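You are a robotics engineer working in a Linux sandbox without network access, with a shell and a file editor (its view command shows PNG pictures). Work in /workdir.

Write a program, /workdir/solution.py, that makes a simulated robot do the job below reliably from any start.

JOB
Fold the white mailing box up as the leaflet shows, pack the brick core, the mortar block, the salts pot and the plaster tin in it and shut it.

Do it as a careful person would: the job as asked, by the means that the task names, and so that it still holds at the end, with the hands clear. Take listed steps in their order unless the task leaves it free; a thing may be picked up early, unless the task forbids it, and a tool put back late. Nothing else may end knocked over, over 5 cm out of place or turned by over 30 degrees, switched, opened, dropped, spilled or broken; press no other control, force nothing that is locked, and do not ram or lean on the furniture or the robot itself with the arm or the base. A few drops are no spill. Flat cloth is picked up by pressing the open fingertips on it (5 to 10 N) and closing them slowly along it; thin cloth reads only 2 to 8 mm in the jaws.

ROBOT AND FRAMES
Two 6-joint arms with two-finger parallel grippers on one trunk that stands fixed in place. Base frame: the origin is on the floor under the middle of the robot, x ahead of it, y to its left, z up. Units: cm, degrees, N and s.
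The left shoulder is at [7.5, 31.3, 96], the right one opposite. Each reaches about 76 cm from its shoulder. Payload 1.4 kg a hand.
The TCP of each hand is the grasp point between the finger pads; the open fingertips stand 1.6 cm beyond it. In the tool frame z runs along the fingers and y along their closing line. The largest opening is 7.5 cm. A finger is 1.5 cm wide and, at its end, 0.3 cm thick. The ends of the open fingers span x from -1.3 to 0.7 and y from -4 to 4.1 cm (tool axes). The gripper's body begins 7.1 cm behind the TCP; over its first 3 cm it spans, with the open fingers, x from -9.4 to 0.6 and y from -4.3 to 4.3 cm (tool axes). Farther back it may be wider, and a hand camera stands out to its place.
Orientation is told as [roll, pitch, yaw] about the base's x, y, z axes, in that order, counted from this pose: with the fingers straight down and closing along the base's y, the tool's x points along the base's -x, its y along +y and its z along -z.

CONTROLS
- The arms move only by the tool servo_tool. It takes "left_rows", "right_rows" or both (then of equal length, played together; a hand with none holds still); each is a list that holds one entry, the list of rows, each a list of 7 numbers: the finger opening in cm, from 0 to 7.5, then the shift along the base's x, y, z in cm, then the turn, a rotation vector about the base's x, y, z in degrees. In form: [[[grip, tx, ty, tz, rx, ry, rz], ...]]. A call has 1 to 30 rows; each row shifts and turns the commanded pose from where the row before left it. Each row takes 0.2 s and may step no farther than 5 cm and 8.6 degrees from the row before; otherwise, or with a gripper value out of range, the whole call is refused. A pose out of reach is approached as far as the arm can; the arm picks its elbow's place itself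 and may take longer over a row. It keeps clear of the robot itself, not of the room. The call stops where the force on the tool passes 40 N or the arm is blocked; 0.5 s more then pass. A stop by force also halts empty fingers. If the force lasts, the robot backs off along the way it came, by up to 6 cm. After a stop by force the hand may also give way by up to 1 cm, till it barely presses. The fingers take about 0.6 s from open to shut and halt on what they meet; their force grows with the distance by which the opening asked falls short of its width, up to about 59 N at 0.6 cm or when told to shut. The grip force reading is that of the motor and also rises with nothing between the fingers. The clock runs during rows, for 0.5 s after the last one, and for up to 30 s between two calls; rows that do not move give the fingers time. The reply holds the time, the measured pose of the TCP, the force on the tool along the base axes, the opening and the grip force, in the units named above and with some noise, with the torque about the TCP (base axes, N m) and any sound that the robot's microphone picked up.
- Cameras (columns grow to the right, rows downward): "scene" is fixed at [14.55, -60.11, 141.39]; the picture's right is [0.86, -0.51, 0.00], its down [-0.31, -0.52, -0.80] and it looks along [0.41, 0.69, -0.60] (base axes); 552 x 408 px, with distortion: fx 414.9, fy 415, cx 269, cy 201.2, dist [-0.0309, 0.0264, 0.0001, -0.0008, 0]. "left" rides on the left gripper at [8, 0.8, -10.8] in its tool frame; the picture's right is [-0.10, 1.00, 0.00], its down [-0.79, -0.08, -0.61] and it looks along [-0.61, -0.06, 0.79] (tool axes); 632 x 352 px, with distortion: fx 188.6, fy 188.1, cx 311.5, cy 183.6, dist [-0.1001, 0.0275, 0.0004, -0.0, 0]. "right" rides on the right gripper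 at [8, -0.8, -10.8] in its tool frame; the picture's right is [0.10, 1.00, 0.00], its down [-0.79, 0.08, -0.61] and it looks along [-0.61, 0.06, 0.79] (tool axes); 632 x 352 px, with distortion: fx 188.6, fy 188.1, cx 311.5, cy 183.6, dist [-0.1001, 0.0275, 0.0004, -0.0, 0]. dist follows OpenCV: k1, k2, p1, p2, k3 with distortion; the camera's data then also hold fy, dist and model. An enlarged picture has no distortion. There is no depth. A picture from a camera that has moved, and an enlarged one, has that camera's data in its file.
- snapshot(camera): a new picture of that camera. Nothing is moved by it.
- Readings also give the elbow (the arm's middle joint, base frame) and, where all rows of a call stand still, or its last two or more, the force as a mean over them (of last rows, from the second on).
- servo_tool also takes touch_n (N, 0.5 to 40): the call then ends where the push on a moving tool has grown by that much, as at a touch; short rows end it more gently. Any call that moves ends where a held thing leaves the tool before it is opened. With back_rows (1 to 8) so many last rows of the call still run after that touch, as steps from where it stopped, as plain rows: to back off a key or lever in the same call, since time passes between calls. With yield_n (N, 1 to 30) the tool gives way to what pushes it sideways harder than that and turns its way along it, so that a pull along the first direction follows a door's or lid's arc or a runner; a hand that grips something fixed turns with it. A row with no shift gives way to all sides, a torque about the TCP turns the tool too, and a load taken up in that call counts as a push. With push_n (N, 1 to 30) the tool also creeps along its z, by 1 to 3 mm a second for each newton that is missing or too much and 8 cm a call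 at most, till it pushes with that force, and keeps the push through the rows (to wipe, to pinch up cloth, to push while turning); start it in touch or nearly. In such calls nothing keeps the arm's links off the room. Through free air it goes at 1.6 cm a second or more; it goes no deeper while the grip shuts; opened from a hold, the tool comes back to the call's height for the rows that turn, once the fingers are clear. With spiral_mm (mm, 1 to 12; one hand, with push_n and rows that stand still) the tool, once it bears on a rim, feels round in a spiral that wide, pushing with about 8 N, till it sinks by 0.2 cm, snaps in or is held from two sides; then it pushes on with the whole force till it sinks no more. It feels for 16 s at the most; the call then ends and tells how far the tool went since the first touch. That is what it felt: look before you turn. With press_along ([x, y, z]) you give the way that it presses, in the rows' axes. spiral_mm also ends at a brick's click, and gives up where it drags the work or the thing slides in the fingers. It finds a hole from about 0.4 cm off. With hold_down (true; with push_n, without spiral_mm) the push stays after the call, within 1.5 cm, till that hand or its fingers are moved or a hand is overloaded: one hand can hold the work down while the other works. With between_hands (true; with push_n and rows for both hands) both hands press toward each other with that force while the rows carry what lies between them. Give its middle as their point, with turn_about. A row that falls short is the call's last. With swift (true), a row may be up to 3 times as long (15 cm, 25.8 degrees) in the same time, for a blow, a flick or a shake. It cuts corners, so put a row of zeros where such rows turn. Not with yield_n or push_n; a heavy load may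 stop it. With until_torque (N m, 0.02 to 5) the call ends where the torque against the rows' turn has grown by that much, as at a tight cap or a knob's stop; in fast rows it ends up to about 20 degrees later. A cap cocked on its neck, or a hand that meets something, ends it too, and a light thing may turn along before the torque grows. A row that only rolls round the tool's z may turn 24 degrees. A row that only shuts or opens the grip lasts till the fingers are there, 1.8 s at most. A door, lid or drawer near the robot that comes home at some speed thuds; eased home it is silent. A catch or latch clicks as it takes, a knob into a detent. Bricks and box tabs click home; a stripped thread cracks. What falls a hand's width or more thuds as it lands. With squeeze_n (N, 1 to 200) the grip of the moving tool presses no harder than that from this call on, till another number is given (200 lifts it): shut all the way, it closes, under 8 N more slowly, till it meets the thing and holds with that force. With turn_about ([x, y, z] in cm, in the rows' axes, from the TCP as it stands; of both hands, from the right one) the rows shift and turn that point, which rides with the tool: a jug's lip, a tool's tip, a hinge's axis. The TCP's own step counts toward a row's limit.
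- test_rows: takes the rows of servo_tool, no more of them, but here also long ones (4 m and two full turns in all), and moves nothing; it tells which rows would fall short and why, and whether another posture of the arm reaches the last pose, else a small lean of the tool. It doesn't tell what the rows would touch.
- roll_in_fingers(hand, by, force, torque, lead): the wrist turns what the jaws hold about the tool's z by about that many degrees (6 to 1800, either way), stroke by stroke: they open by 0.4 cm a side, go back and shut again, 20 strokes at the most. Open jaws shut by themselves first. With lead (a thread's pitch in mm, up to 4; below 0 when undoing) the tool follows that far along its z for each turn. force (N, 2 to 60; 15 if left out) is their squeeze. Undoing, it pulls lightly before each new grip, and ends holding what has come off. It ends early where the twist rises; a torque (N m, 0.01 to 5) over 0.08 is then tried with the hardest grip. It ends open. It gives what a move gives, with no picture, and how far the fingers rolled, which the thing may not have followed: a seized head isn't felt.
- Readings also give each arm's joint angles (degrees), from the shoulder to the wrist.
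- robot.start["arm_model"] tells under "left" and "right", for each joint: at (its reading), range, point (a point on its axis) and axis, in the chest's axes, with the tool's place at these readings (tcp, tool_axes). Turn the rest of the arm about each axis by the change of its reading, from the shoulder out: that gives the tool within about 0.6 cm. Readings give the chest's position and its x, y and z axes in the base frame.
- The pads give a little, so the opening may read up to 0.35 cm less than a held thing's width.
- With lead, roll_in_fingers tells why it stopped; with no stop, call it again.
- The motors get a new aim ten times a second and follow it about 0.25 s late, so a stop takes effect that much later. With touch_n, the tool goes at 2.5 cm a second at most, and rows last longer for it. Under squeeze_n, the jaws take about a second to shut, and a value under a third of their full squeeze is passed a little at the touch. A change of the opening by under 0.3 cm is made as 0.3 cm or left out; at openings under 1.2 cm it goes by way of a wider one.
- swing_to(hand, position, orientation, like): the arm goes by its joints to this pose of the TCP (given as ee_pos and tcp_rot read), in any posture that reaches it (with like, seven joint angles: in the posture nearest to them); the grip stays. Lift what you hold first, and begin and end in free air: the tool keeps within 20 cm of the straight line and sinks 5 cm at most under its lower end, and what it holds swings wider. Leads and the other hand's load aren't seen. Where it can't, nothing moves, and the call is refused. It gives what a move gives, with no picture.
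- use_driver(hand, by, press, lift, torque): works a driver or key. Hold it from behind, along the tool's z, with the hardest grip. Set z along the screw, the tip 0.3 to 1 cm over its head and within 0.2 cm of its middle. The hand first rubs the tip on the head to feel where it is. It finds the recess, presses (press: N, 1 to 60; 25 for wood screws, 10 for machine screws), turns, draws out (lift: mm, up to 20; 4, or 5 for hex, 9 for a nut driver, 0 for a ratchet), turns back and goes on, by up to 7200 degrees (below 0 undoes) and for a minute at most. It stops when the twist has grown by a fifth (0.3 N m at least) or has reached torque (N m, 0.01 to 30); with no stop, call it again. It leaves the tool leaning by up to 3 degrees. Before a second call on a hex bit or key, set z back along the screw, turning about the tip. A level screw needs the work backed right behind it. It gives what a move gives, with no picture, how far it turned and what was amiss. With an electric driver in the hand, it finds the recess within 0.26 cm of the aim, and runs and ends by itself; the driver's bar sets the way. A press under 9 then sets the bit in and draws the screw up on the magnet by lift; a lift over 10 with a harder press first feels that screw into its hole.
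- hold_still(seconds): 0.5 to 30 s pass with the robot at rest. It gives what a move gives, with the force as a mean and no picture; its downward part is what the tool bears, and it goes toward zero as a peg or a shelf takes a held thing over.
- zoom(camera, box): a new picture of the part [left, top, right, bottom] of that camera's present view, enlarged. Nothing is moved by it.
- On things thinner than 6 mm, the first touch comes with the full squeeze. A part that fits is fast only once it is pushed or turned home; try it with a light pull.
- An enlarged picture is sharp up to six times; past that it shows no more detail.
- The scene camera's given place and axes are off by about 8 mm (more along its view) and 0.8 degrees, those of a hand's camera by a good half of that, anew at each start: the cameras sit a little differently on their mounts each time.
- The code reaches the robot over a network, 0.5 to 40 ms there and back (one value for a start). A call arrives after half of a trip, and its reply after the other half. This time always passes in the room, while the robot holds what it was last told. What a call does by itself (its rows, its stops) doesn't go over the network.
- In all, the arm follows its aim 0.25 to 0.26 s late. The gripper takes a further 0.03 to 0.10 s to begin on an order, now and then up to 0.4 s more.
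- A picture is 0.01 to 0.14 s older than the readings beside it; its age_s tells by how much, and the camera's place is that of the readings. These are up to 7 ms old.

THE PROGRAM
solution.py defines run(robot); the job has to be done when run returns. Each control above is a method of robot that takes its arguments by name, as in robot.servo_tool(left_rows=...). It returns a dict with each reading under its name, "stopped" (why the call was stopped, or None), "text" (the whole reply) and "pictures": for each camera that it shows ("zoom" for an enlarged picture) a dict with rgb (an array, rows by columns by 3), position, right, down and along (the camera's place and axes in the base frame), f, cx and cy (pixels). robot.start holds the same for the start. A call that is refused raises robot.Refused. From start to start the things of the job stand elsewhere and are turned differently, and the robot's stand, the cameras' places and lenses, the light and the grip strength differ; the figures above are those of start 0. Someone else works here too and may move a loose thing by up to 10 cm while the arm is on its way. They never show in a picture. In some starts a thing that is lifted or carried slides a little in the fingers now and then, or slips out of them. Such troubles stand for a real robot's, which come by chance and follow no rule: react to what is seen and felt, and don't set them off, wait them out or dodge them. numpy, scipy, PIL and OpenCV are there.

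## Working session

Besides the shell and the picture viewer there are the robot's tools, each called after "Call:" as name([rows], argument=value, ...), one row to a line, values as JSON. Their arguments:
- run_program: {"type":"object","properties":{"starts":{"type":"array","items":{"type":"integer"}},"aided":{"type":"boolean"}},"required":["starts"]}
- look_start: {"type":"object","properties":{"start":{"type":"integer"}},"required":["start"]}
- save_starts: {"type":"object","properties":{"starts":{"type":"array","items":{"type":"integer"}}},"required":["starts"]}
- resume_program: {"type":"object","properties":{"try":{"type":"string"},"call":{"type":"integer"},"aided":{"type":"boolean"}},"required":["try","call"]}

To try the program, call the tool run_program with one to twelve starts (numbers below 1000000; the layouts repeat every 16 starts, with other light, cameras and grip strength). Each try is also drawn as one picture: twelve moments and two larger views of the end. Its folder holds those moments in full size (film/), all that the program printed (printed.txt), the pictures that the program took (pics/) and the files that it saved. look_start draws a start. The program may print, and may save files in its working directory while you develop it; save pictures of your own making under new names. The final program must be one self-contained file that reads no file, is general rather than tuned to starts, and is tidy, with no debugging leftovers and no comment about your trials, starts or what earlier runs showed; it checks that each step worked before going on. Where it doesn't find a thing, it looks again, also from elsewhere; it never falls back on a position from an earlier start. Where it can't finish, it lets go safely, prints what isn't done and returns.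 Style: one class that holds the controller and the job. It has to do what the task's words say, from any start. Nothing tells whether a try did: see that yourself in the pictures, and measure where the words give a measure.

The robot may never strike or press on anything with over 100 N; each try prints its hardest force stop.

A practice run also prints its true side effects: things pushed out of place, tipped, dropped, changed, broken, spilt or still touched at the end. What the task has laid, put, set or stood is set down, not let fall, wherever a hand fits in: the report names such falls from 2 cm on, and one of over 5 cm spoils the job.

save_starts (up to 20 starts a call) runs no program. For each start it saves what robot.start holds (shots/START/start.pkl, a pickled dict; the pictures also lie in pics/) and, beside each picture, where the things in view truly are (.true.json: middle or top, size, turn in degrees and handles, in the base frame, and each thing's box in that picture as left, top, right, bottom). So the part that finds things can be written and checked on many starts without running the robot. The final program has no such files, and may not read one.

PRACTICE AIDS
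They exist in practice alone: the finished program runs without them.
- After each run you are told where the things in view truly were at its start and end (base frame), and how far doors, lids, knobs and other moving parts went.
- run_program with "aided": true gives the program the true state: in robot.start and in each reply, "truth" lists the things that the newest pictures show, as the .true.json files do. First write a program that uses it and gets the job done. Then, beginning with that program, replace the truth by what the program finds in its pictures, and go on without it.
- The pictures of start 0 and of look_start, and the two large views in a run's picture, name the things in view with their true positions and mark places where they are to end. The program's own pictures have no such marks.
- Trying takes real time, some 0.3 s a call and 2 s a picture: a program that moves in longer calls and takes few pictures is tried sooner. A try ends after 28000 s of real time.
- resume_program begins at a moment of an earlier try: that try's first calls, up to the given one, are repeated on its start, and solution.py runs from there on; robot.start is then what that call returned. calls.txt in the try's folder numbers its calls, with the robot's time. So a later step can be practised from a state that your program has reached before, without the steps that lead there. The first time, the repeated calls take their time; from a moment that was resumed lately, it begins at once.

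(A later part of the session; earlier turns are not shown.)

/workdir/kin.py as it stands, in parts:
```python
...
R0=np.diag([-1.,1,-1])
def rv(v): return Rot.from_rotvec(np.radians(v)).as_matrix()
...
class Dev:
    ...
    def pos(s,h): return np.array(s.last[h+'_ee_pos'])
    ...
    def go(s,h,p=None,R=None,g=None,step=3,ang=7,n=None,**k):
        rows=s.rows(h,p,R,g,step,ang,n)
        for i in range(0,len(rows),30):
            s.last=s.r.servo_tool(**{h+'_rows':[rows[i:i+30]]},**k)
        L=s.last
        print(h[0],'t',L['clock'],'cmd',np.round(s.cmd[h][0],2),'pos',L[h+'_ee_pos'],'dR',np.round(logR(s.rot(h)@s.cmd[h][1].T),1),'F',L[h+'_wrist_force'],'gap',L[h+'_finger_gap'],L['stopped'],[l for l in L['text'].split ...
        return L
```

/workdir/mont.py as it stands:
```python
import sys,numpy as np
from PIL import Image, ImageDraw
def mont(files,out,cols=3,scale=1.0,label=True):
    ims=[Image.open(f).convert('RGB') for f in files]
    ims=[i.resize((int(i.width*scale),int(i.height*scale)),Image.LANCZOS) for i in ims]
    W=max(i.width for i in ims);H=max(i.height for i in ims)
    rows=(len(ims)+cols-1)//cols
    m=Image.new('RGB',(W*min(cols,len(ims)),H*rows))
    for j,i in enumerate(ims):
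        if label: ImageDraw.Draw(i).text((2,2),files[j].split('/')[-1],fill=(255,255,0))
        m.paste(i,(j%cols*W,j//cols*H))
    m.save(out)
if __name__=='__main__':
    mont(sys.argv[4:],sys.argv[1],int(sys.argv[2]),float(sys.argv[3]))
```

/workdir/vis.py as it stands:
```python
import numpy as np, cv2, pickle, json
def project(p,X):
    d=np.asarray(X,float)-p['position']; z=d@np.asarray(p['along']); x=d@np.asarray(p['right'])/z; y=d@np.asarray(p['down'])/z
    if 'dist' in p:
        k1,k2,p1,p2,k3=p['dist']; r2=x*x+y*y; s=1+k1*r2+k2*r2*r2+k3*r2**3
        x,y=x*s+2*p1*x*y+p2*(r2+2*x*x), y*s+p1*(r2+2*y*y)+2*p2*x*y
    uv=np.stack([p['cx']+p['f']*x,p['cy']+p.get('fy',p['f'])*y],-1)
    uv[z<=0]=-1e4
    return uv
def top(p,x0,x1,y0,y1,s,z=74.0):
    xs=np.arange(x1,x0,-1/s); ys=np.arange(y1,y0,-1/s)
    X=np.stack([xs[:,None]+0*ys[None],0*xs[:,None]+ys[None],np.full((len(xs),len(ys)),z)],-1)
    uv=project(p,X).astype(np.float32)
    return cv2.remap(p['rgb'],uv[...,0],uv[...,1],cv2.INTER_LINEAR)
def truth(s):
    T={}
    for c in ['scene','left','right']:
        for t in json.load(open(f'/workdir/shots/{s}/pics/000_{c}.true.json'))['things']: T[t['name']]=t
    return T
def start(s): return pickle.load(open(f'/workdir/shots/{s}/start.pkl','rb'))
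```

View /tmp/a.png

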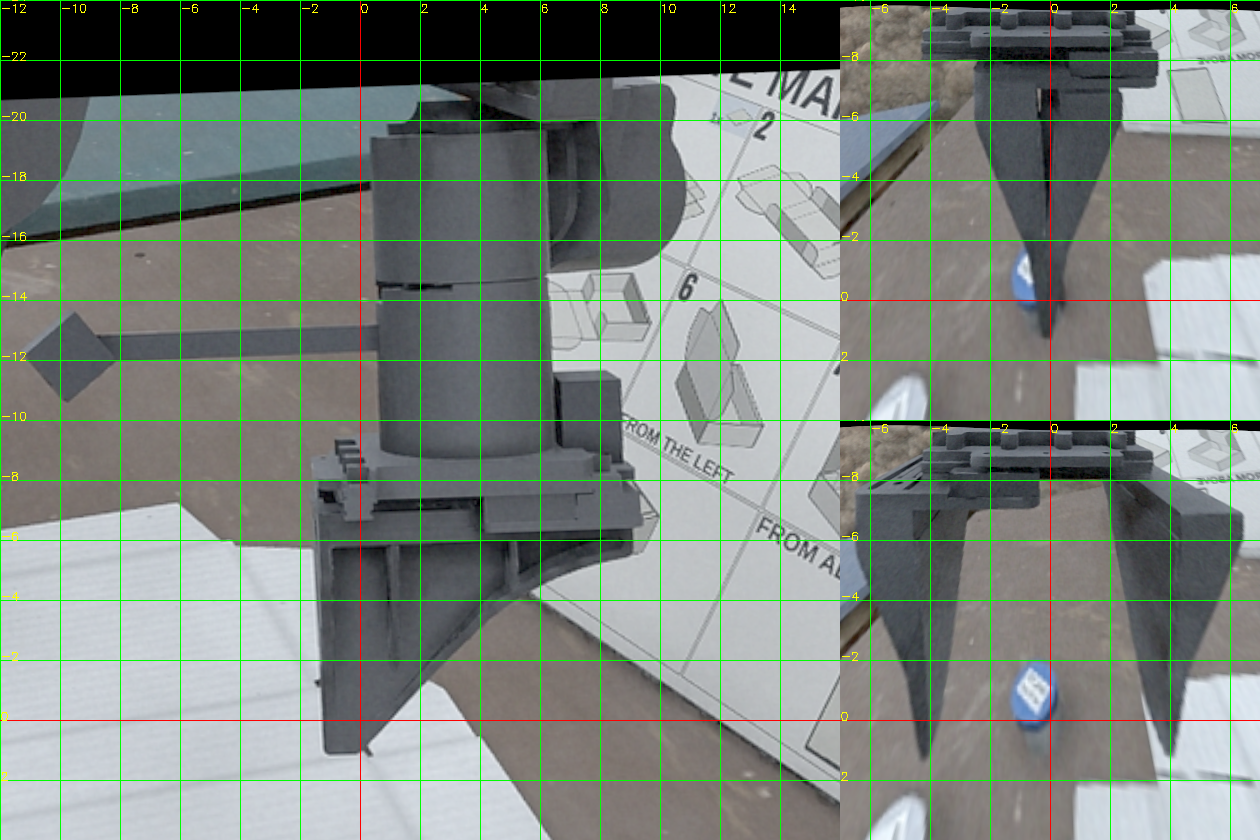

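```bash
cd /workdir; cat >> vis.py <<'EOF'
def loadpic(f):
    from PIL import Image
    p=json.load(open(f+'.json'))
    for k in('position','right','down','along','dist'):
        if k in p: p[k]=np.array(p[k],float)
    p['rgb']=np.array(Image.open(f+'.png').convert('RGB')); return p
def plane(p,O,ea,eb,a0,a1,b0,b1,s,grid=2,gam=1):
    A=np.arange(a0,a1,1/s);B=np.arange(b0,b1,1/s)
    X=O+A[None,:,None]*ea+B[:,None,None]*eb
    uv=project(p,X).astype(np.float32)
    im=cv2.remap(p['rgb'],uv[...,0],uv[...,1],cv2.INTER_LINEAR)
    im=(255*(im/255.)**gam).astype(np.uint8)
    if grid:
      for a in range(int(a0),int(a1)):
        if a%grid==0: cv2.line(im,(int((a-a0)*s),0),(int((a-a0)*s),4000),(0,255,0) if a else (255,0,0),1); cv2.putText(im,str(a),(int((a-a0)*s),12),0,.4,(255,255,0))
      for b in range(int(b0),int(b1)):
        if b%grid==0: cv2.line(im,(0,int((b-b0)*s)),(4000,int((b-b0)*s)),(0,255,0) if b else (255,0,0),1); cv2.putText(im,str(b),(0,int((b-b0)*s)),0,.4,(255,255,0))
    return im
EOF
python3 -c "
from vis import *
y=np.radians(-4);eu=np.array([np.cos(y),np.sin(y),0]);ev=np.array([-np.sin(y),np.cos(y),0]);O=np.array([34.5,-4.3,74.28])
im=None
for k in (7,8,9,10,11):
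    p=loadpic(f'runs/002_start8/pics/{k:03d}_zoom')
    a=plane(p,O,ev,eu,-22,35,-18,18,30,0)
    if im is None: im=a
    else:
        m=cv2.erode((a.sum(-1)>0).astype(np.uint8),np.ones((5,5)))>0; im[m]=a[m]
np.save('/tmp/blank.npy',im)
g=im.min(-1)
m=(g>95).astype(np.uint8)
m[:, :45]=0
cs,_=cv2.findContours(m,cv2.RETR_CCOMP,cv2.CHAIN_APPROX_NONE)
cs=sorted(cs,key=cv2.contourArea)[::-1]
for c in cs[:5]:
    ap=cv2.approxPolyDP(c,2.2,True)[:,0]
    print(cv2.contourArea(c)/900,[(round(float(q[1])/30-18,2),round(float(q[0])/30-22,2)) for q in ap])
cv2.imwrite('/tmp/a.png',im[...,::-1])
"
```

```text
1458.3927777777778 [(-9.87, -18.6), (-7.6, -18.6), (-7.33, -18.93), (-4.27, -18.93), (-4.03, -18.6), (3.73, -18.63), (4.0, -18.97), (7.13, -18.97), (7.33, -18.67), (9.6, -18.67), (9.9, -12.93), (10.0, -12.67), (10.27, -12.7), (10.37, -12.5), (10.4, -7.43), (10.27, -7.07), (10.3, -6.7), (10.63, -6.7), (10.6, -12.7), (14.57, -12.73), (15.63, -10.7), (15.63, -6.97), (15.87, -6.57), (16.0, 8.27), (15.97, 8.47), (15.77, 8.57), (15.83, 12.67), (14.83, 14.73), (10.83, 14.73), (10.73, 8.53), (10.47, 8.5), (10.37, 8.83), (10.43, 14.5), (10.0, 14.6), (10.07, 15.23), (10.9, 15.43), (11.9, 16.07), (12.87, 17.13), (13.87, 18.67), (14.8, 20.5), (14.87, 26.8), (10.17, 28.67), (10.13, 29.33), (9.57, 29.43), (8.43, 34.1), (7.5, 33.97), (7.3, 34.3), (-8.03, 34.33), (-9.23, 29.6), (-9.4, 29.47), (-9.73, 29.5), (-9.87, 29.4), (-9.87, 28.8), (-14.57, 26.93), (-14.6, 20.67), (-13.67, 18.8), (-12.7, 17.27), (-11.47, 16.0), (-10.73, 15.53), (-9.93, 15.33), (-9.9, 14.73), (-10.3, 14.63), (-10.3, 9.0), (-10.43, 8.6), (-10.7, 8.63), (-10.67, 14.83), (-14.7, 14.87), (-15.73, 12.77), (-15.73, 8.7), (-15.93, 8.63), (-16.0, -6.53), (-15.77, -6.6), (-15.8, -10.57), (-14.83, -12.57), (-10.8, -12.6), (-10.8,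 -6.7), (-10.73, -6.53), (-10.47, -6.63), (-10.53, -12.7), (-10.13, -12.6)]
4.717222222222222 [(13.0, -18.93), (13.93, -20.5), (14.3, -20.5), (14.4, -20.37), (14.2, -20.33), (14.4, -20.17), (14.4, -20.3), (14.6, -20.23), (14.5, -20.37), (14.6, -20.43), (14.47, -20.5), (15.3, -20.5), (15.27, -20.17), (15.5, -20.47), (15.43, -20.13), (15.6, -20.0), (15.83, -20.2), (15.77, -20.37), (15.6, -20.13), (15.63, -20.5), (16.23, -20.47), (14.67, -17.87)]
2.0866666666666664 [(-7.67, -6.4), (-7.6, -5.87), (-3.87, -5.93), (-3.9, -6.43)]
2.0005555555555556 [(3.73, -6.4), (3.8, -5.93), (7.53, -6.0), (7.47, -6.5)]
0.1738888888888889 [(14.2, -18.73), (14.2, -18.43), (14.4, -18.73), (14.4, -18.33), (14.57, -18.27), (14.73, -18.4), (14.7, -18.67), (14.6, -18.43), (14.5, -18.43), (14.5, -18.83), (14.37, -18.87)]
```

View /tmp/a.png

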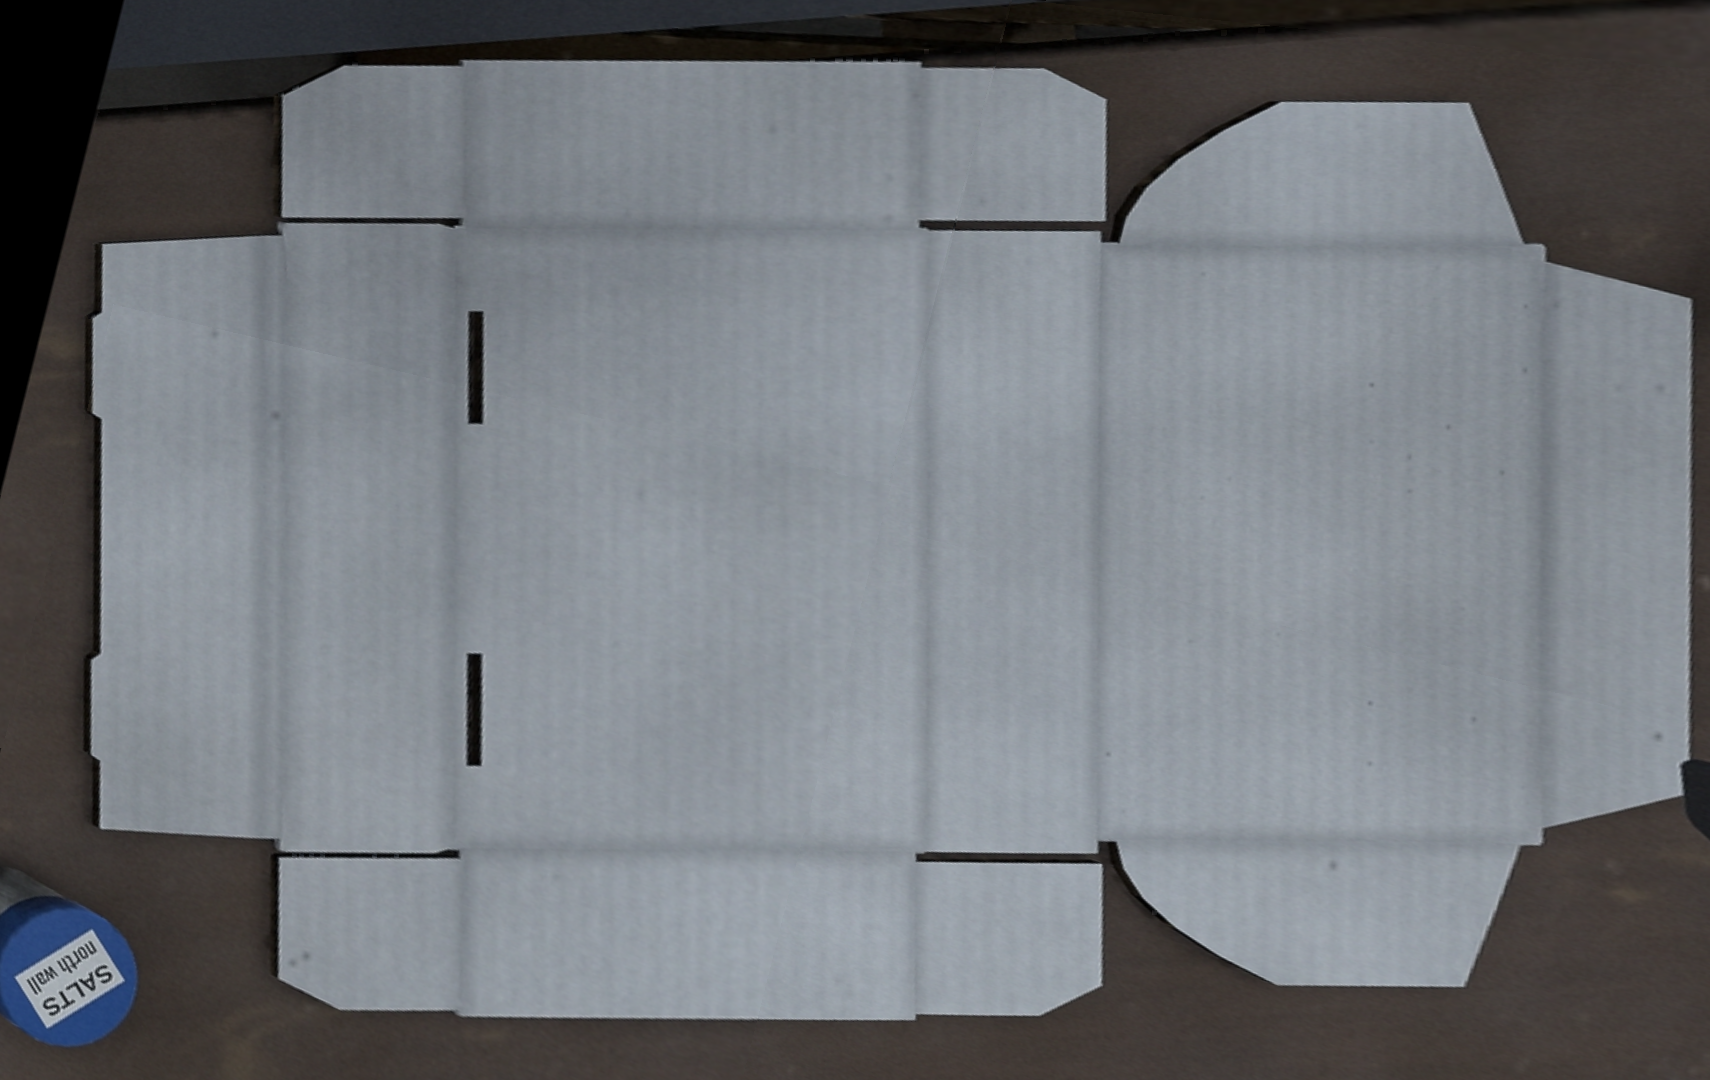

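```bash
cd /workdir
cat > exp.py <<'EOF'
from PIL import Image
import pickle,time
def proj(p,X):
    d=np.array(X)-p['position']; z=d@p['along']
    return np.array([p['cx']+p['f']*(d@p['right'])/z,p['cy']+p['f']*(d@p['down'])/z])
def tr(r):
    T=r.get('truth') or []
    if isinstance(T,dict): T=T['things']
    return {t['name'].replace('white mailing box ',''):t for t in T}
def run(robot):
    D=Dev(robot); sc=robot.start['pictures']['scene']; cnt=[0]
    def shot(X,w=70):
        c=proj(sc,X)
        r=robot.zoom(camera='scene',box=[int(c[0]-w),int(c[1]-w*.74),int(c[0]+w),int(c[1]+w*.74)])
        Image.fromarray(r['pictures']['zoom']['rgb']).save(f's{cnt[0]:02d}.png'); cnt[0]+=1
        ang(r)
    def ang(r):
        T=tr(r); b=T.get('white mailing box',{})
        print('   >',b.get('centre'),b.get('yaw'),b.get('tilt'),{k:t['now'] for k,t in T.items() if 'now' in t and abs(t['now'])>0.1})
    b=tr(robot.start)['white mailing box']; y=np.radians(b['yaw']); Rb=rv([0,0,b['yaw']]); O=np.array([*b['centre'][:2],74.0])
    W=lambda u,v,z: O+Rb@np.array([u,v,z])
    D.go('left',W(-3,14,15),Rb@R0,7.5)
    D.go('right',W(18,-3,15),Rb@R0,0)
    D.go('right',W(17,-3,3.5))
    D.go('left',W(-1,6,3.5))
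    for z in (2.5,2,1.75,1.5,1.25,1,0.5,0,0.5,1,1.5,2,2.5,1.5,1.0):
        D.go('left',W(-1,6,z))
    shot(W(10,0,0))
    D.go('right',W(17,-3,0),touch_n=3,step=.3)
    print(D.last['text'])
    ang(D.last)
    D.go('right'); D.cmd['right']=(D.pos('right'),D.cmd['right'][1])
    z0=D.pos('right')[2]-74
    shot(W(15,-3,0),40)
    D.go('right',W(15.9,-3,z0),step=.3); ang(D.last)
    shot(W(15,-3,0),40)
    for a in (10,20,40,60,80,100,120,135):
        r=5.1; t=np.radians(a)
        D.go('right',W(10.15+r*np.cos(t)+.65,-3,z0+r*np.sin(t)-(0 if a<30 else 1)),step=.4); ang(D.last)
        if a in(10,20,60,120): shot(W(12,-3,0),50)
    D.go('right',W(12,-3,12)); ang(D.last)
    for i in range(3):
        D.last=robot.hold_still(seconds=5); ang(D.last)
    shot(W(10,0,0))
EOF
cat kin.py exp.py > solution.py
```

```text
(no output)
```

Call:
run_program(starts=[8], aided=true)

```text
start 8: the program ran to its end; ended at 49 s after 42 calls; force stops 0; side effects: lab box is still touched; picture: runs/004_start8/film.png
truly, at the start (base frame, cm): white mailing box middle [34.5, -4.3, 74.1], turned -4.0 degrees; brick core middle [30.4, 44.7, 75.4], turned -50.0 degrees; white mailing box inside top [34.6, -4.1, 74.3], turned -4.0 degrees; mortar block middle [28.7, 33.0, 75.4], turned -94.0 degrees; salts pot middle [45.8, -27.7, 75.5], turned -62.0 degrees; plaster tin middle [36.7, -35.8, 75.3], turned -37.0 degrees; white mailing box front wall middle [33.8, -14.7, 74.1], turned to -0.0 degrees (shut 90.0, open 0.0); white mailing box lid middle [36.1, 16.0, 74.1], turned to 0.0 degrees (shut 90.0, open 0.0); white mailing box wall top middle [33.5, -17.8, 74.1], turned to -0.0 degrees (shut 90.0, open 0.0); white mailing box back wall middle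 [35.3, 6.1, 74.1], turned to -0.0 degrees (shut 90.0, open 0.0); white mailing box left lid wing middle [24.4, 17.2, 74.1], turned to 0.0 degrees (shut 90.0, open 0.0); white mailing box inner wall middle [33.3, -20.8, 74.1], turned to -0.0 degrees (shut 90.0, open 0.0); white mailing box left front ear middle [20.9, -13.6, 74.1], turned to -0.0 degrees (shut 90.0, open 0.0); white mailing box left back ear middle [22.5, 6.9, 74.1], turned to 0.0 degrees (shut 90.0, open 0.0); white mailing box left side middle [21.7, -3.3, 74.1], turned to 0.0 degrees (shut 90.0, open 0.0); white mailing box lid flap middle [36.8, 25.4, 74.1], turned to 0.0 degrees (shut 90.0, open 0.0)
truly, at the end (base frame, cm): white mailing box middle [34.5, -4.3, 74.1], turned -4.0 degrees; brick core middle [30.4, 44.7, 75.4], turned -50.0 degrees; white mailing box inside top [34.6, -4.2, 74.3], turned -4.0 degrees; mortar block middle [28.7, 33.0, 75.4], turned -94.0 degrees; salts pot middle [45.8, -27.7, 75.5], turned -62.0 degrees; plaster tin middle [36.7, -35.8, 75.3], turned -37.0 degrees; white mailing box back wall middle [35.3, 6.1, 74.1], turned to -0.0 degrees (shut 90.0, open 0.0); white mailing box right side middle [47.4, -5.3, 74.1], turned to -0.0 degrees (shut 90.0, open 0.0); white mailing box left back ear middle [22.5, 6.9, 74.1], turned to -0.0 degrees (shut 90.0, open 0.0); white mailing box right front ear middle [46.6, -15.5, 74.1], turned to -0.0 degrees (shut 90.0, open 0.0); white mailing box lid middle [36.1, 15.9, 74.1], turned to 0.0 degrees (shut 90.0, open 0.0); white mailing box right back ear middle [48.2, 4.9, 74.1], turned to -0.0 degrees (shut 90.0, open 0.0); white mailing box left side middle [21.7, -3.3, 74.1], turned to -0.0 degrees (shut 90.0, open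 0.0); white mailing box left lid wing middle [24.4, 17.2, 74.1], turned to 0.0 degrees (shut 90.0, open 0.0); white mailing box front wall middle [33.8, -14.7, 74.1], turned to -0.0 degrees (shut 90.0, open 0.0); white mailing box right lid wing middle [47.9, 15.4, 74.1], turned to 0.0 degrees (shut 90.0, open 0.0)
truly, parts that move: white mailing box front wall turns from 90 (shut) to 0 (open) degrees: -0 at the start, -0 to -0 on the way, -0 at the end; white mailing box lid turns from 90 (shut) to 0 (open) degrees: 0 at the start, 0 to 0 on the way, 0 at the end; white mailing box wall top turns from 90 (shut) to 0 (open) degrees: -0 at the start, -0 to -0 on the way, 0 at the end; white mailing box back wall turns from 90 (shut) to 0 (open) degrees: -0 at the start, -0 to -0 on the way, -0 at the end; white mailing box left lid wing turns from 90 (shut) to 0 (open) degrees: 0 at the start, 0 to 0 on the way, 0 at the end; white mailing box inner wall turns from 90 (shut) to 0 (open) degrees: -0 at the start, -0 to -0 on the way, -0 at the end; white mailing box left front ear turns from 90 (shut) to 0 (open) degrees: -0 at the start, -0 to -0 on the way, -0 at the end; white mailing box left back ear turns from 90 (shut) to 0 (open) degrees: 0 at the start, 0 to 0 on the way, -0 at the end
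t 18.6 cmd [51.25 -8.48 74.  ] pos [45.85, -9.42, 79.41] dR [ 0.3 -0.   1.1] F [0.3, -0.3, 0.1] gap 0.0 None []
   > [34.5, -4.3, 74.1] -4.0 0 {}
r t 22.3 cmd [50.15 -8.4  79.41] pos [49.65, -8.42, 79.37] dR [-0.1  1.1  1. ] F [0.0, 0.9, 0.1] gap 0.0 None []
   > [34.5, -4.3, 74.1] -4.0 0 {}
   > [34.5, -4.3, 74.1] -4.0 0 {}
r t 23.5 cmd [50.07 -8.4  80.3 ] pos [49.64, -8.42, 79.43] dR [-0.2  1.2  1. ] F [3.5, 2.1, -2.2] gap 0.0 None []
   > [34.5, -4.3, 74.1] -4.0 0 {}
   > [34.5, -4.3, 74.1] -4.0 0 {}
r t 24.8 cmd [49.85 -8.38 81.15] pos [49.55, -8.41, 80.2] dR [-0.1  1.1  1. ] F [-1.8, -1.6, -1.3] gap 0.0 None []
   > [34.5, -4.3, 74.2] -4.0 0 {}
   > [34.5, -4.3, 74.2] -4.0 0 {}
r t 26.1 cmd [48.96 -8.32 81.69] pos [49.46, -8.28, 81.7] dR [ 0.8 -0.8  1.2] F [-1.3, -1.0, -0.4] gap 0.0 None []
   > [34.5, -4.3, 74.2] -4.0 0 {}
r t 27.6 cmd [47.61 -8.22 82.83] pos [47.62, -8.54, 81.78] dR [-0.   0.9  1.1] F [6.4, 2.4, -2.1] gap 0.0 None []
   > [34.5, -4.3, 74.2] -4.0 0 {}
   > [34.5, -4.3, 74.1] -4.0 0 {}
r t 29.3 cmd [45.95 -8.11 83.43] pos [46.22, -8.38, 82.82] dR [0.  0.7 1.1] F [13.2, 5.1, 0.1] gap 0.0 None []
   > [34.5, -4.3, 74.2] -4.0 0 {}
r t 30.1 cmd [44.18 -7.98 83.43] pos [46.19, -8.39, 82.79] dR [-0.1  0.8  1.1] F [7.4, 2.8, 0.3] gap 0.0 None ['right hand out of reach, approached as far as the arm can: row 1 (row 1: the arm would meet the other arm; short by 0.3 cm and 0.0 degrees)']
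   > [34.5, -4.3, 74.2] -4.0 0 {}
r t 30.8 cmd [42.52 -7.87 82.83] pos [46.19, -8.38, 82.79] dR [-0.1  0.8  1.1] F [7.0, 2.6, -0.1] gap 0.0 None ['right hand out of reach, approached as far as the arm can: row 1 (row 1: the arm would meet the other arm; short by 0.4 cm and 0.0 degrees)']
   > [34.5, -4.3, 74.2] -4.0 0 {}
   > [34.5, -4.3, 74.2] -4.0 0 {}
r t 31.6 cmd [41.47 -7.79 82.02] pos [46.19, -8.38, 82.79] dR [-0.1  0.8  1.1] F [7.6, 2.9, 0.0] gap 0.0 None ['right hand out of reach, approached as far as the arm can: row 1 (row 1: the arm would meet the other arm; short by 0.3 cm and 0.0 degrees)']
   > [34.5, -4.3, 74.2] -4.0 0 {}
r t 32.6 cmd [46.26 -8.13 86.  ] pos [48.37, -8.22, 85.68] dR [0.1 0.6 1.2] F [-6.4, -1.3, -0.2] gap 0.0 None ['right hand out of reach, approached as far as the arm can: row 2 (row 2: joint 4 at its end (1 is at the shoulder); short by 0.9 cm and 0.0 degrees)']
   > [34.5, -4.3, 74.2] -4.0 0 {}
   > [34.5, -4.3, 74.2] -4.0 0 {}
   > [34.5, -4.3, 74.1] -4.0 0 {}
   > [34.5, -4.3, 74.1] -4.0 0 {}
   > [34.5, -4.3, 74.1] -4.0 0 {}
```

```bash
cd /workdir; D=runs/004_start8; head -44 $D/printed.txt | cut -c1-260; python3 mont.py /tmp/a.png 3 1 $D/s00.png $D/s01.png $D/s06.png
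```

```text
l t 1.1 cmd [32.48  9.88 89.  ] pos [32.58, 9.81, 89.68] dR [-0.8 -0.4  0.7] F [0.8, -0.4, 2.6] gap 7.5 None []
r t 3.1 cmd [52.25 -8.55 89.  ] pos [46.28, -9.45, 90.45] dR [-0.2  1.1  1. ] F [4.3, 3.0, 1.6] gap 0.0 None ['right hand out of reach, approached as far as the arm can: row 7 (row 7: joint 4 at its end (1 is at the shoulder); short by 2.8 cm and 0.0 degrees)'
r t 4.5 cmd [51.25 -8.48 77.5 ] pos [45.86, -9.49, 79.5] dR [ 0.3 -0.   1. ] F [0.4, -0.7, 0.8] gap 0.0 None []
l t 6.0 cmd [33.92  1.76 77.5 ] pos [33.66, 1.96, 77.84] dR [-0.5  0.4  0. ] F [-6.7, 4.8, 1.4] gap 7.5 None []
l t 6.7 cmd [33.92  1.76 76.5 ] pos [33.77, 1.82, 76.93] dR [-0.6  0.3 -0.1] F [-1.8, 2.0, 2.0] gap 7.5 None []
l t 7.4 cmd [33.92  1.76 76.  ] pos [33.87, 1.71, 76.54] dR [-0.8  0.2  0. ] F [-2.6, 2.5, 1.8] gap 7.5 None []
l t 8.2 cmd [33.92  1.76 75.75] pos [33.94, 1.69, 76.41] dR [-0.9  0.1  0. ] F [-0.4, 0.0, 2.3] gap 7.5 None []
l t 8.9 cmd [33.92  1.76 75.5 ] pos [33.96, 1.64, 76.21] dR [-0.9 -0.  -0. ] F [-2.8, 3.3, 3.1] gap 7.5 None []
l t 9.6 cmd [33.92  1.76 75.25] pos [33.97, 1.64, 76.19] dR [-0.9 -0.  -0. ] F [-2.6, 3.2, 4.7] gap 7.5 None []
l t 10.3 cmd [33.92  1.76 75.  ] pos [34.0, 1.65, 76.18] dR [-0.9 -0.  -0. ] F [-1.3, 1.9, 4.2] gap 7.49 None []
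l t 11.0 cmd [33.92  1.76 74.5 ] pos [33.97, 1.64, 76.11] dR [-0.9 -0.  -0. ] F [-1.9, 2.7, 6.7] gap 7.49 None []
l t 11.8 cmd [33.92  1.76 74.  ] pos [33.96, 1.62, 76.06] dR [-1.   0.1  0. ] F [-5.1, 5.3, 9.3] gap 7.48 None []
l t 12.5 cmd [33.92  1.76 74.5 ] pos [33.98, 1.64, 76.12] dR [-1. -0. -0.] F [-0.8, 1.1, 5.8] gap 7.49 None []
l t 13.2 cmd [33.92  1.76 75.  ] pos [33.96, 1.64, 76.15] dR [-1.   0.1  0. ] F [-2.2, 3.8, 4.0] gap 7.49 None []
l t 13.9 cmd [33.92  1.76 75.5 ] pos [33.98, 1.65, 76.18] dR [-0.9  0.1  0. ] F [-1.6, 2.4, 2.8] gap 7.49 None []
l t 14.6 cmd [33.92  1.76 76.  ] pos [33.9, 1.69, 76.24] dR [-0.9  0.2  0. ] F [-1.6, 2.1, 1.4] gap 7.5 None []
l t 15.4 cmd [33.92  1.76 76.5 ] pos [33.87, 1.72, 76.27] dR [-0.8  0.3  0. ] F [-2.3, 1.7, -0.6] gap 7.5 None []
l t 16.1 cmd [33.92  1.76 75.5 ] pos [33.95, 1.66, 76.19] dR [-0.9  0.1  0. ] F [-2.5, 2.0, 1.9] gap 7.5 None []
l t 16.8 cmd [33.92  1.76 75.  ] pos [34.0, 1.63, 76.15] dR [-0.9  0.1  0. ] F [-1.8, 2.1, 4.8] gap 7.5 None []
   > [34.5, -4.3, 74.1] -4.0 0 {}
r t 17.9 cmd [51.25 -8.48 74.  ] pos [45.85, -9.42, 79.41] dR [ 0.3 -0.   1.1] F [-1.2, -0.8, 0.5] gap 0.0 stopped in row 2 (right hand): the force on the tool changed by as much as was asked; the commanded pose now lies on the row's line, as far along as the 
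clock: 17.9
left_ee_pos: [33.95, 1.66, 76.24]
left_tcp_rot: [-1.0, 0.1, -4.0]
left_wrist_force: [0.1, 0.9, 1.3]
left_torque: [-0.03, -0.03, -0.02]
left_finger_gap: 7.5
left_grip_force: 0.0
left_joint angles: [41.2, 48.0, 0.0, 87.8, 43.7, 89.2, 37.2]
left_elbow: [22.3, 15.8, 113.72]
right_ee_pos: [45.85, -9.42, 79.41]
right_tcp_rot: [0.3, 0.0, -2.9]
right_wrist_force: [-1.2, -0.8, 0.5]
right_torque: [0.01, -0.01, -0.01]
right_finger_gap: 0.0
right_grip_force: 37.0
right_joint angles: [24.6, 57.7, 0.0, 61.3, 60.8, 89.7, 27.5]
right_elbow: [28.11, -19.9, 110.09]
right joints allow a turn about the tool's z of: [30.0, -50.0]
chest position: [-0.02, 0.01, 95.99]
chest axes: [[1.0, 0.0, 0.0], [0.0, 1.0, 0.0], [0.0, 0.0, 1.0]]
stopped in row 2 (right hand): the force on the tool changed by as much as was asked; the commanded pose now lies on the row's line, as far along as the tool got
   > [34.5, -4.3, 74.1] -4.0 0 {}
r t 18.6 cmd [51.25 -8.48 74.  ] pos [45.85, -9.42, 79.41] dR [ 0.3 -0.   1.1] F [0.3, -0.3, 0.1] gap 0.0 None []
```

View /tmp/a.png

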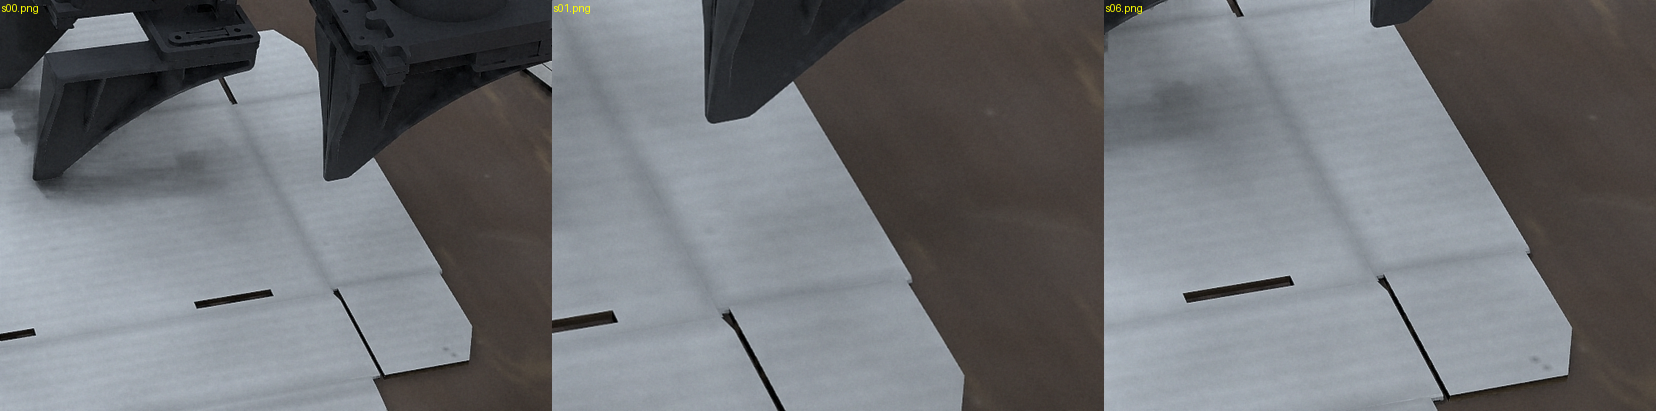

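```bash
cd /workdir
cat > kin.py <<'EOF'
import numpy as np, pickle
from scipy.spatial.transform import Rotation as Rot
R0=np.diag([-1.,1,-1])
def rv(v): return Rot.from_rotvec(np.radians(v)).as_matrix()
def rpy2R(r): return Rot.from_euler('xyz',r,degrees=True).as_matrix()@R0
def R2rpy(R): return Rot.from_matrix(R@R0).as_euler('xyz',degrees=True)
def logR(R): return np.degrees(Rot.from_matrix(R).as_rotvec())
def unit(v): v=np.asarray(v,float); return v/np.linalg.norm(v)
BASE={'left':np.array([6.,30,96]),'right':np.array([6.,-30,96])}
L1,L2,L3,L4,OFF=26.4,25.23,7.37,16.65,4.4
QLO=np.array([-148,-88,2,-88,-88,-118.]);QHI=np.array([148,118,175,88,88,118.])
def fk(h,q,full=False):
    a=np.radians(q); r=np.array([np.cos(a[0]),np.sin(a[0]),0]); t=np.array([-r[1],r[0],0]); Z=np.array([0,0,1.])
    S=BASE[h]+2*r; E=S+L1*(np.sin(a[1])*r+np.cos(a[1])*Z); e=np.radians(103.77)-a[1]-a[2]
    W=E+L2*(np.cos(e)*r+np.sin(e)*Z); f=np.pi-a[1]-a[2]-a[3]
    d=np.sin(f)*r-np.cos(f)*Z; n=np.cos(f)*r+np.sin(f)*Z; C=W+L3*d
    z=np.cos(a[4])*d+np.sin(a[4])*t; y0=np.cross(z,-n)
    x=np.cos(a[5])*-n+np.sin(a[5])*y0
    R=np.column_stack([x,np.cross(z,x),z]); p=C+L4*z+OFF*x
    return (p,R,[S,E,W,C],[Z,t,t,t,n,z]) if full else (p,R)
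def ik(h,p,R):
    x,z=R[:,0],R[:,2]; C=np.asarray(p)-L4*z-OFF*x-BASE[h]
    a0=np.arctan2(C[1],C[0]); r=np.array([np.cos(a0),np.sin(a0),0]); t=np.array([-r[1],r[0],0]); Z=np.array([0,0,1.])
    f=np.arctan2(z@r,-z[2]); b=np.arcsin(np.clip(z@t,-1,1))
    n=np.cos(f)*r+np.sin(f)*Z; roll=np.arctan2(x@np.cross(z,-n),x@-n)
    wr=C@r-2-L3*np.sin(f); wz=C[2]+L3*np.cos(f); D=np.hypot(wr,wz)
    over=D-(L1+L2); D=min(D,L1+L2-1e-6)
    a1=np.arctan2(wr,wz)-np.arccos(np.clip((L1*L1+D*D-L2*L2)/(2*L1*D),-1,1))
    e=np.arctan2(wz-L1*np.cos(a1),wr-L1*np.sin(a1)); a2=np.radians(103.77)-a1-e
    q=np.degrees([a0,a1,a2,np.pi-f-a1-a2,b,roll])
    return q,min(np.min(q-QLO),np.min(QHI-q),-over*8)
def tool(z,x):
    z=unit(z); x=unit(np.array(x,float)-np.dot(x,z)*z); return np.column_stack([x,np.cross(z,x),z])
def tr(r):
    T=r.get('truth') or []
    if isinstance(T,dict): T=T['things']
    return {t['name'].replace('white mailing box ',''):t for t in T}
TIP=np.array([0,0,1.6])
class Dev:
    def __init__(s,robot):
        s.r=robot; s.last=robot.start; s.log=[]; s.n=0
        s.cmd={h:(np.array(s.last[h+'_ee_pos'],float),rpy2R(s.last[h+'_tcp_rot'])) for h in('left','right')}
        s.grip={h:min(7.5,s.last[h+'_finger_gap']) for h in('left','right')}
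        s.sc=robot.start['pictures'].get('scene') or robot.snapshot(camera='scene')['pictures']['scene']
    def setbox(s,c,yaw): s.Rb=rv([0,0,yaw]); s.O=np.array([c[0],c[1],74.0])
    def W(s,p): return s.O+s.Rb@np.array(p,float)
    def B(s,p): return s.Rb.T@(np.array(p,float)-s.O)
    def pos(s,h): return np.array(s.last[h+'_ee_pos'])
    def rot(s,h): return rpy2R(s.last[h+'_tcp_rot'])
    def tip(s,h): return s.B(s.pos(h)+s.rot(h)@TIP)
    def path(s,h,pts,R=None,g=None,step=3,ang=7,n=None,quiet=False,**k):
        "pts: fingertip points in the box frame; R in the box frame"
        rows=[]
        for i,p in enumerate(pts):
            p0,Ra=s.cmd[h]; Ri=R[i] if isinstance(R,list) else R
            Rn=Ra if Ri is None else s.Rb@Ri
            t0=p0+Ra@TIP; t1=t0 if p is None else s.W(p); w=logR(Rn@Ra.T)
            m=n or int(max(1,np.ceil(np.linalg.norm(t1-t0)/step),np.ceil(np.linalg.norm(w)/ang)))
            gi=g[i] if isinstance(g,list) else g
            if gi is not None: s.grip[h]=gi
            for j in range(1,m+1):
                Rj=rv(w*j/m)@Ra; pj=t0+(t1-t0)*j/m-Rj@TIP
                q,mg=ik(h,pj,Rj)
                if mg<0: print('  !! IK',h,np.round(s.B(pj),1),np.round(q),round(mg,1))
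                rows.append([s.grip[h],*(pj-s.cmd[h][0]),*(w/m)]); s.cmd[h]=(pj,Rj)
        for i in range(0,len(rows),30):
            s.last=s.r.servo_tool(**{h+'_rows':[rows[i:i+30]]},**k)
            s.log.append((h,dict(s.cmd),{a:b for a,b in s.last.items() if a not in('pictures','truth')}))
        if not quiet: s.show(h)
    def show(s,h):
        L=s.last; f=lambda v,n=2:' '.join(f'{a:.{n}f}' for a in v)
        print(h[0],L['clock'],'cmd',f(s.B(s.cmd[h][0]+s.cmd[h][1]@TIP)),'| tip',f(s.tip(h)),'| dR',f(logR(s.rot(h)@s.cmd[h][1].T),1),'| F',f(s.Rb.T@L[h+'_wrist_force'],1),'| g',L[h+'_finger_gap'],L['stopped'] or '',*[l[-90:] for l in L['text'].split('\n') if 'reach' in l or 'sound' in l or 'heard' in l],s.ang(L))
    def go(s,h,p=None,R=None,g=None,**k): s.path(h,[p],R,g,**k)
    def ang(s,r):
        T=tr(r); b=T.get('white mailing box')
        o=' '.join(''.join(w[0] for w in k.split())+f"={t['now']:.0f}" for k,t in T.items() if 'now' in t and abs(t['now'])>0.6)
        if b: o=f"box {np.round(s.B(b['centre']),1)} {b['yaw']} {b['tilt']} "+o
        return '>> '+o
    def shot(s,X,w=70,cam='scene'):
        from PIL import Image
        if cam=='scene':
            p=s.sc; d=s.W(X)-p['position']; z=d@p['along']; c=np.array([p['cx']+p['f']*(d@p['right'])/z,p['cy']+p['f']*(d@p['down'])/z])
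            r=s.r.zoom(camera='scene',box=[int(max(0,c[0]-w)),int(max(0,c[1]-w*.74)),int(min(552,c[0]+w)),int(min(408,c[1]+w*.74))]); im=r['pictures']['zoom']['rgb']
        else: r=s.r.snapshot(camera=cam); im=r['pictures'][cam]['rgb']
        Image.fromarray(im).save(f's{s.n:02d}.png'); print('  shot',s.n,s.ang(r)); s.n+=1
    def save(s): pickle.dump(s.log,open('log.pkl','wb'))
EOF
python3 -c "
from kin import *
from vis import *
for s in (0,3,7,15):
    d=start(s)
    for h in ('left','right'):
        q,m=ik(h,d[h+'_ee_pos'],rpy2R(d[h+'_tcp_rot'])); p,R=fk(h,q)
        print(h,np.round(q,1),d[h+'_joint angles'],np.round(p-d[h+'_ee_pos'],3),round(m,1))
"
cat > exp.py <<'EOF'
def run(robot):
    D=Dev(robot); b=tr(robot.start)['white mailing box']; D.setbox(b['centre'],b['yaw'])
    RL=tool([0,-.5,-1],[-1,0,0]); RR=tool([0.1,.45,-1],[-1,0,0])
    D.go('left',[0,10,12],RL,0)
    D.go('right',[12,-3,10],RR,0)
    D.go('right',[17.5,-3,2])
    D.path('left',[[0,6.5,2],[0,6.5,-2]],step=1.5)
    D.go('right',[17.5,-3,-.7],step=1)
    D.shot([5,0,0],110)
    for u in (16.5,16,15.5,15): D.go('right',[u,-3,-.7],step=.4)
    D.shot([15,-3,0],40)
    for a in (0,10,20,30,45,60,80,100,120,135,150):
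        r=4.4; t=np.radians(a)
        D.go('right',[10.15+r*np.cos(t)+.65,-3,r*np.sin(t)],step=.5)
        if a in(10,30,120): D.shot([12,-3,0],60)
    D.go('right',[10,-3,12])
    for i in range(3):
        D.last=robot.hold_still(seconds=3); D.show('right')
    D.shot([5,0,0],110); D.save()
EOF
cat kin.py exp.py > solution.py
```

```text
left [41.3  3.8 99.2 76.6  0.5 41.1] [-41.3, 3.8, 0.0, 99.1, 76.6, 90.6, -41.1] [-0. -0.  0.] 11.4
right [42.7 14.  83.6 82.1  0.5 42.4] [42.7, 14.1, 0.0, 83.4, 82.2, 89.5, 42.4] [0. 0. 0.] 5.9
left [-27.1   9.   89.6  81.1  -0.4 -27. ] [27.1, 9.0, 0.0, 89.5, 81.1, 89.6, 27.0] [-0.  0.  0.] 6.9
right [31.1 15.4 93.1 70.8  0.4 31. ] [31.1, 15.5, 0.0, 93.1, 70.9, 89.5, 30.9] [0. 0. 0.] 17.2
left [41.5 24.4 81.  74.1  0.6 41.3] [-41.5, 24.4, 0.0, 80.9, 74.2, 90.6, -41.3] [-0. -0.  0.] 13.9
right [41.3 11.1 87.1 81.6 -0.3 41.1] [41.2, 11.1, 0.0, 87.0, 81.6, 90.3, 41.0] [ 0.  0. -0.] 6.4
left [-44.4  17.5  83.6  78.5  -0.4 -44.1] [44.4, 17.4, 0.0, 83.7, 78.4, 89.6, 44.1] [-0.  0.  0.] 9.5
right [-42.   23.8  81.9  73.8  -0.4 -41.8] [-42.0, 23.9, 0.0, 81.9, 73.8, 90.4, -41.7] [-0.  0. -0.] 14.2
```

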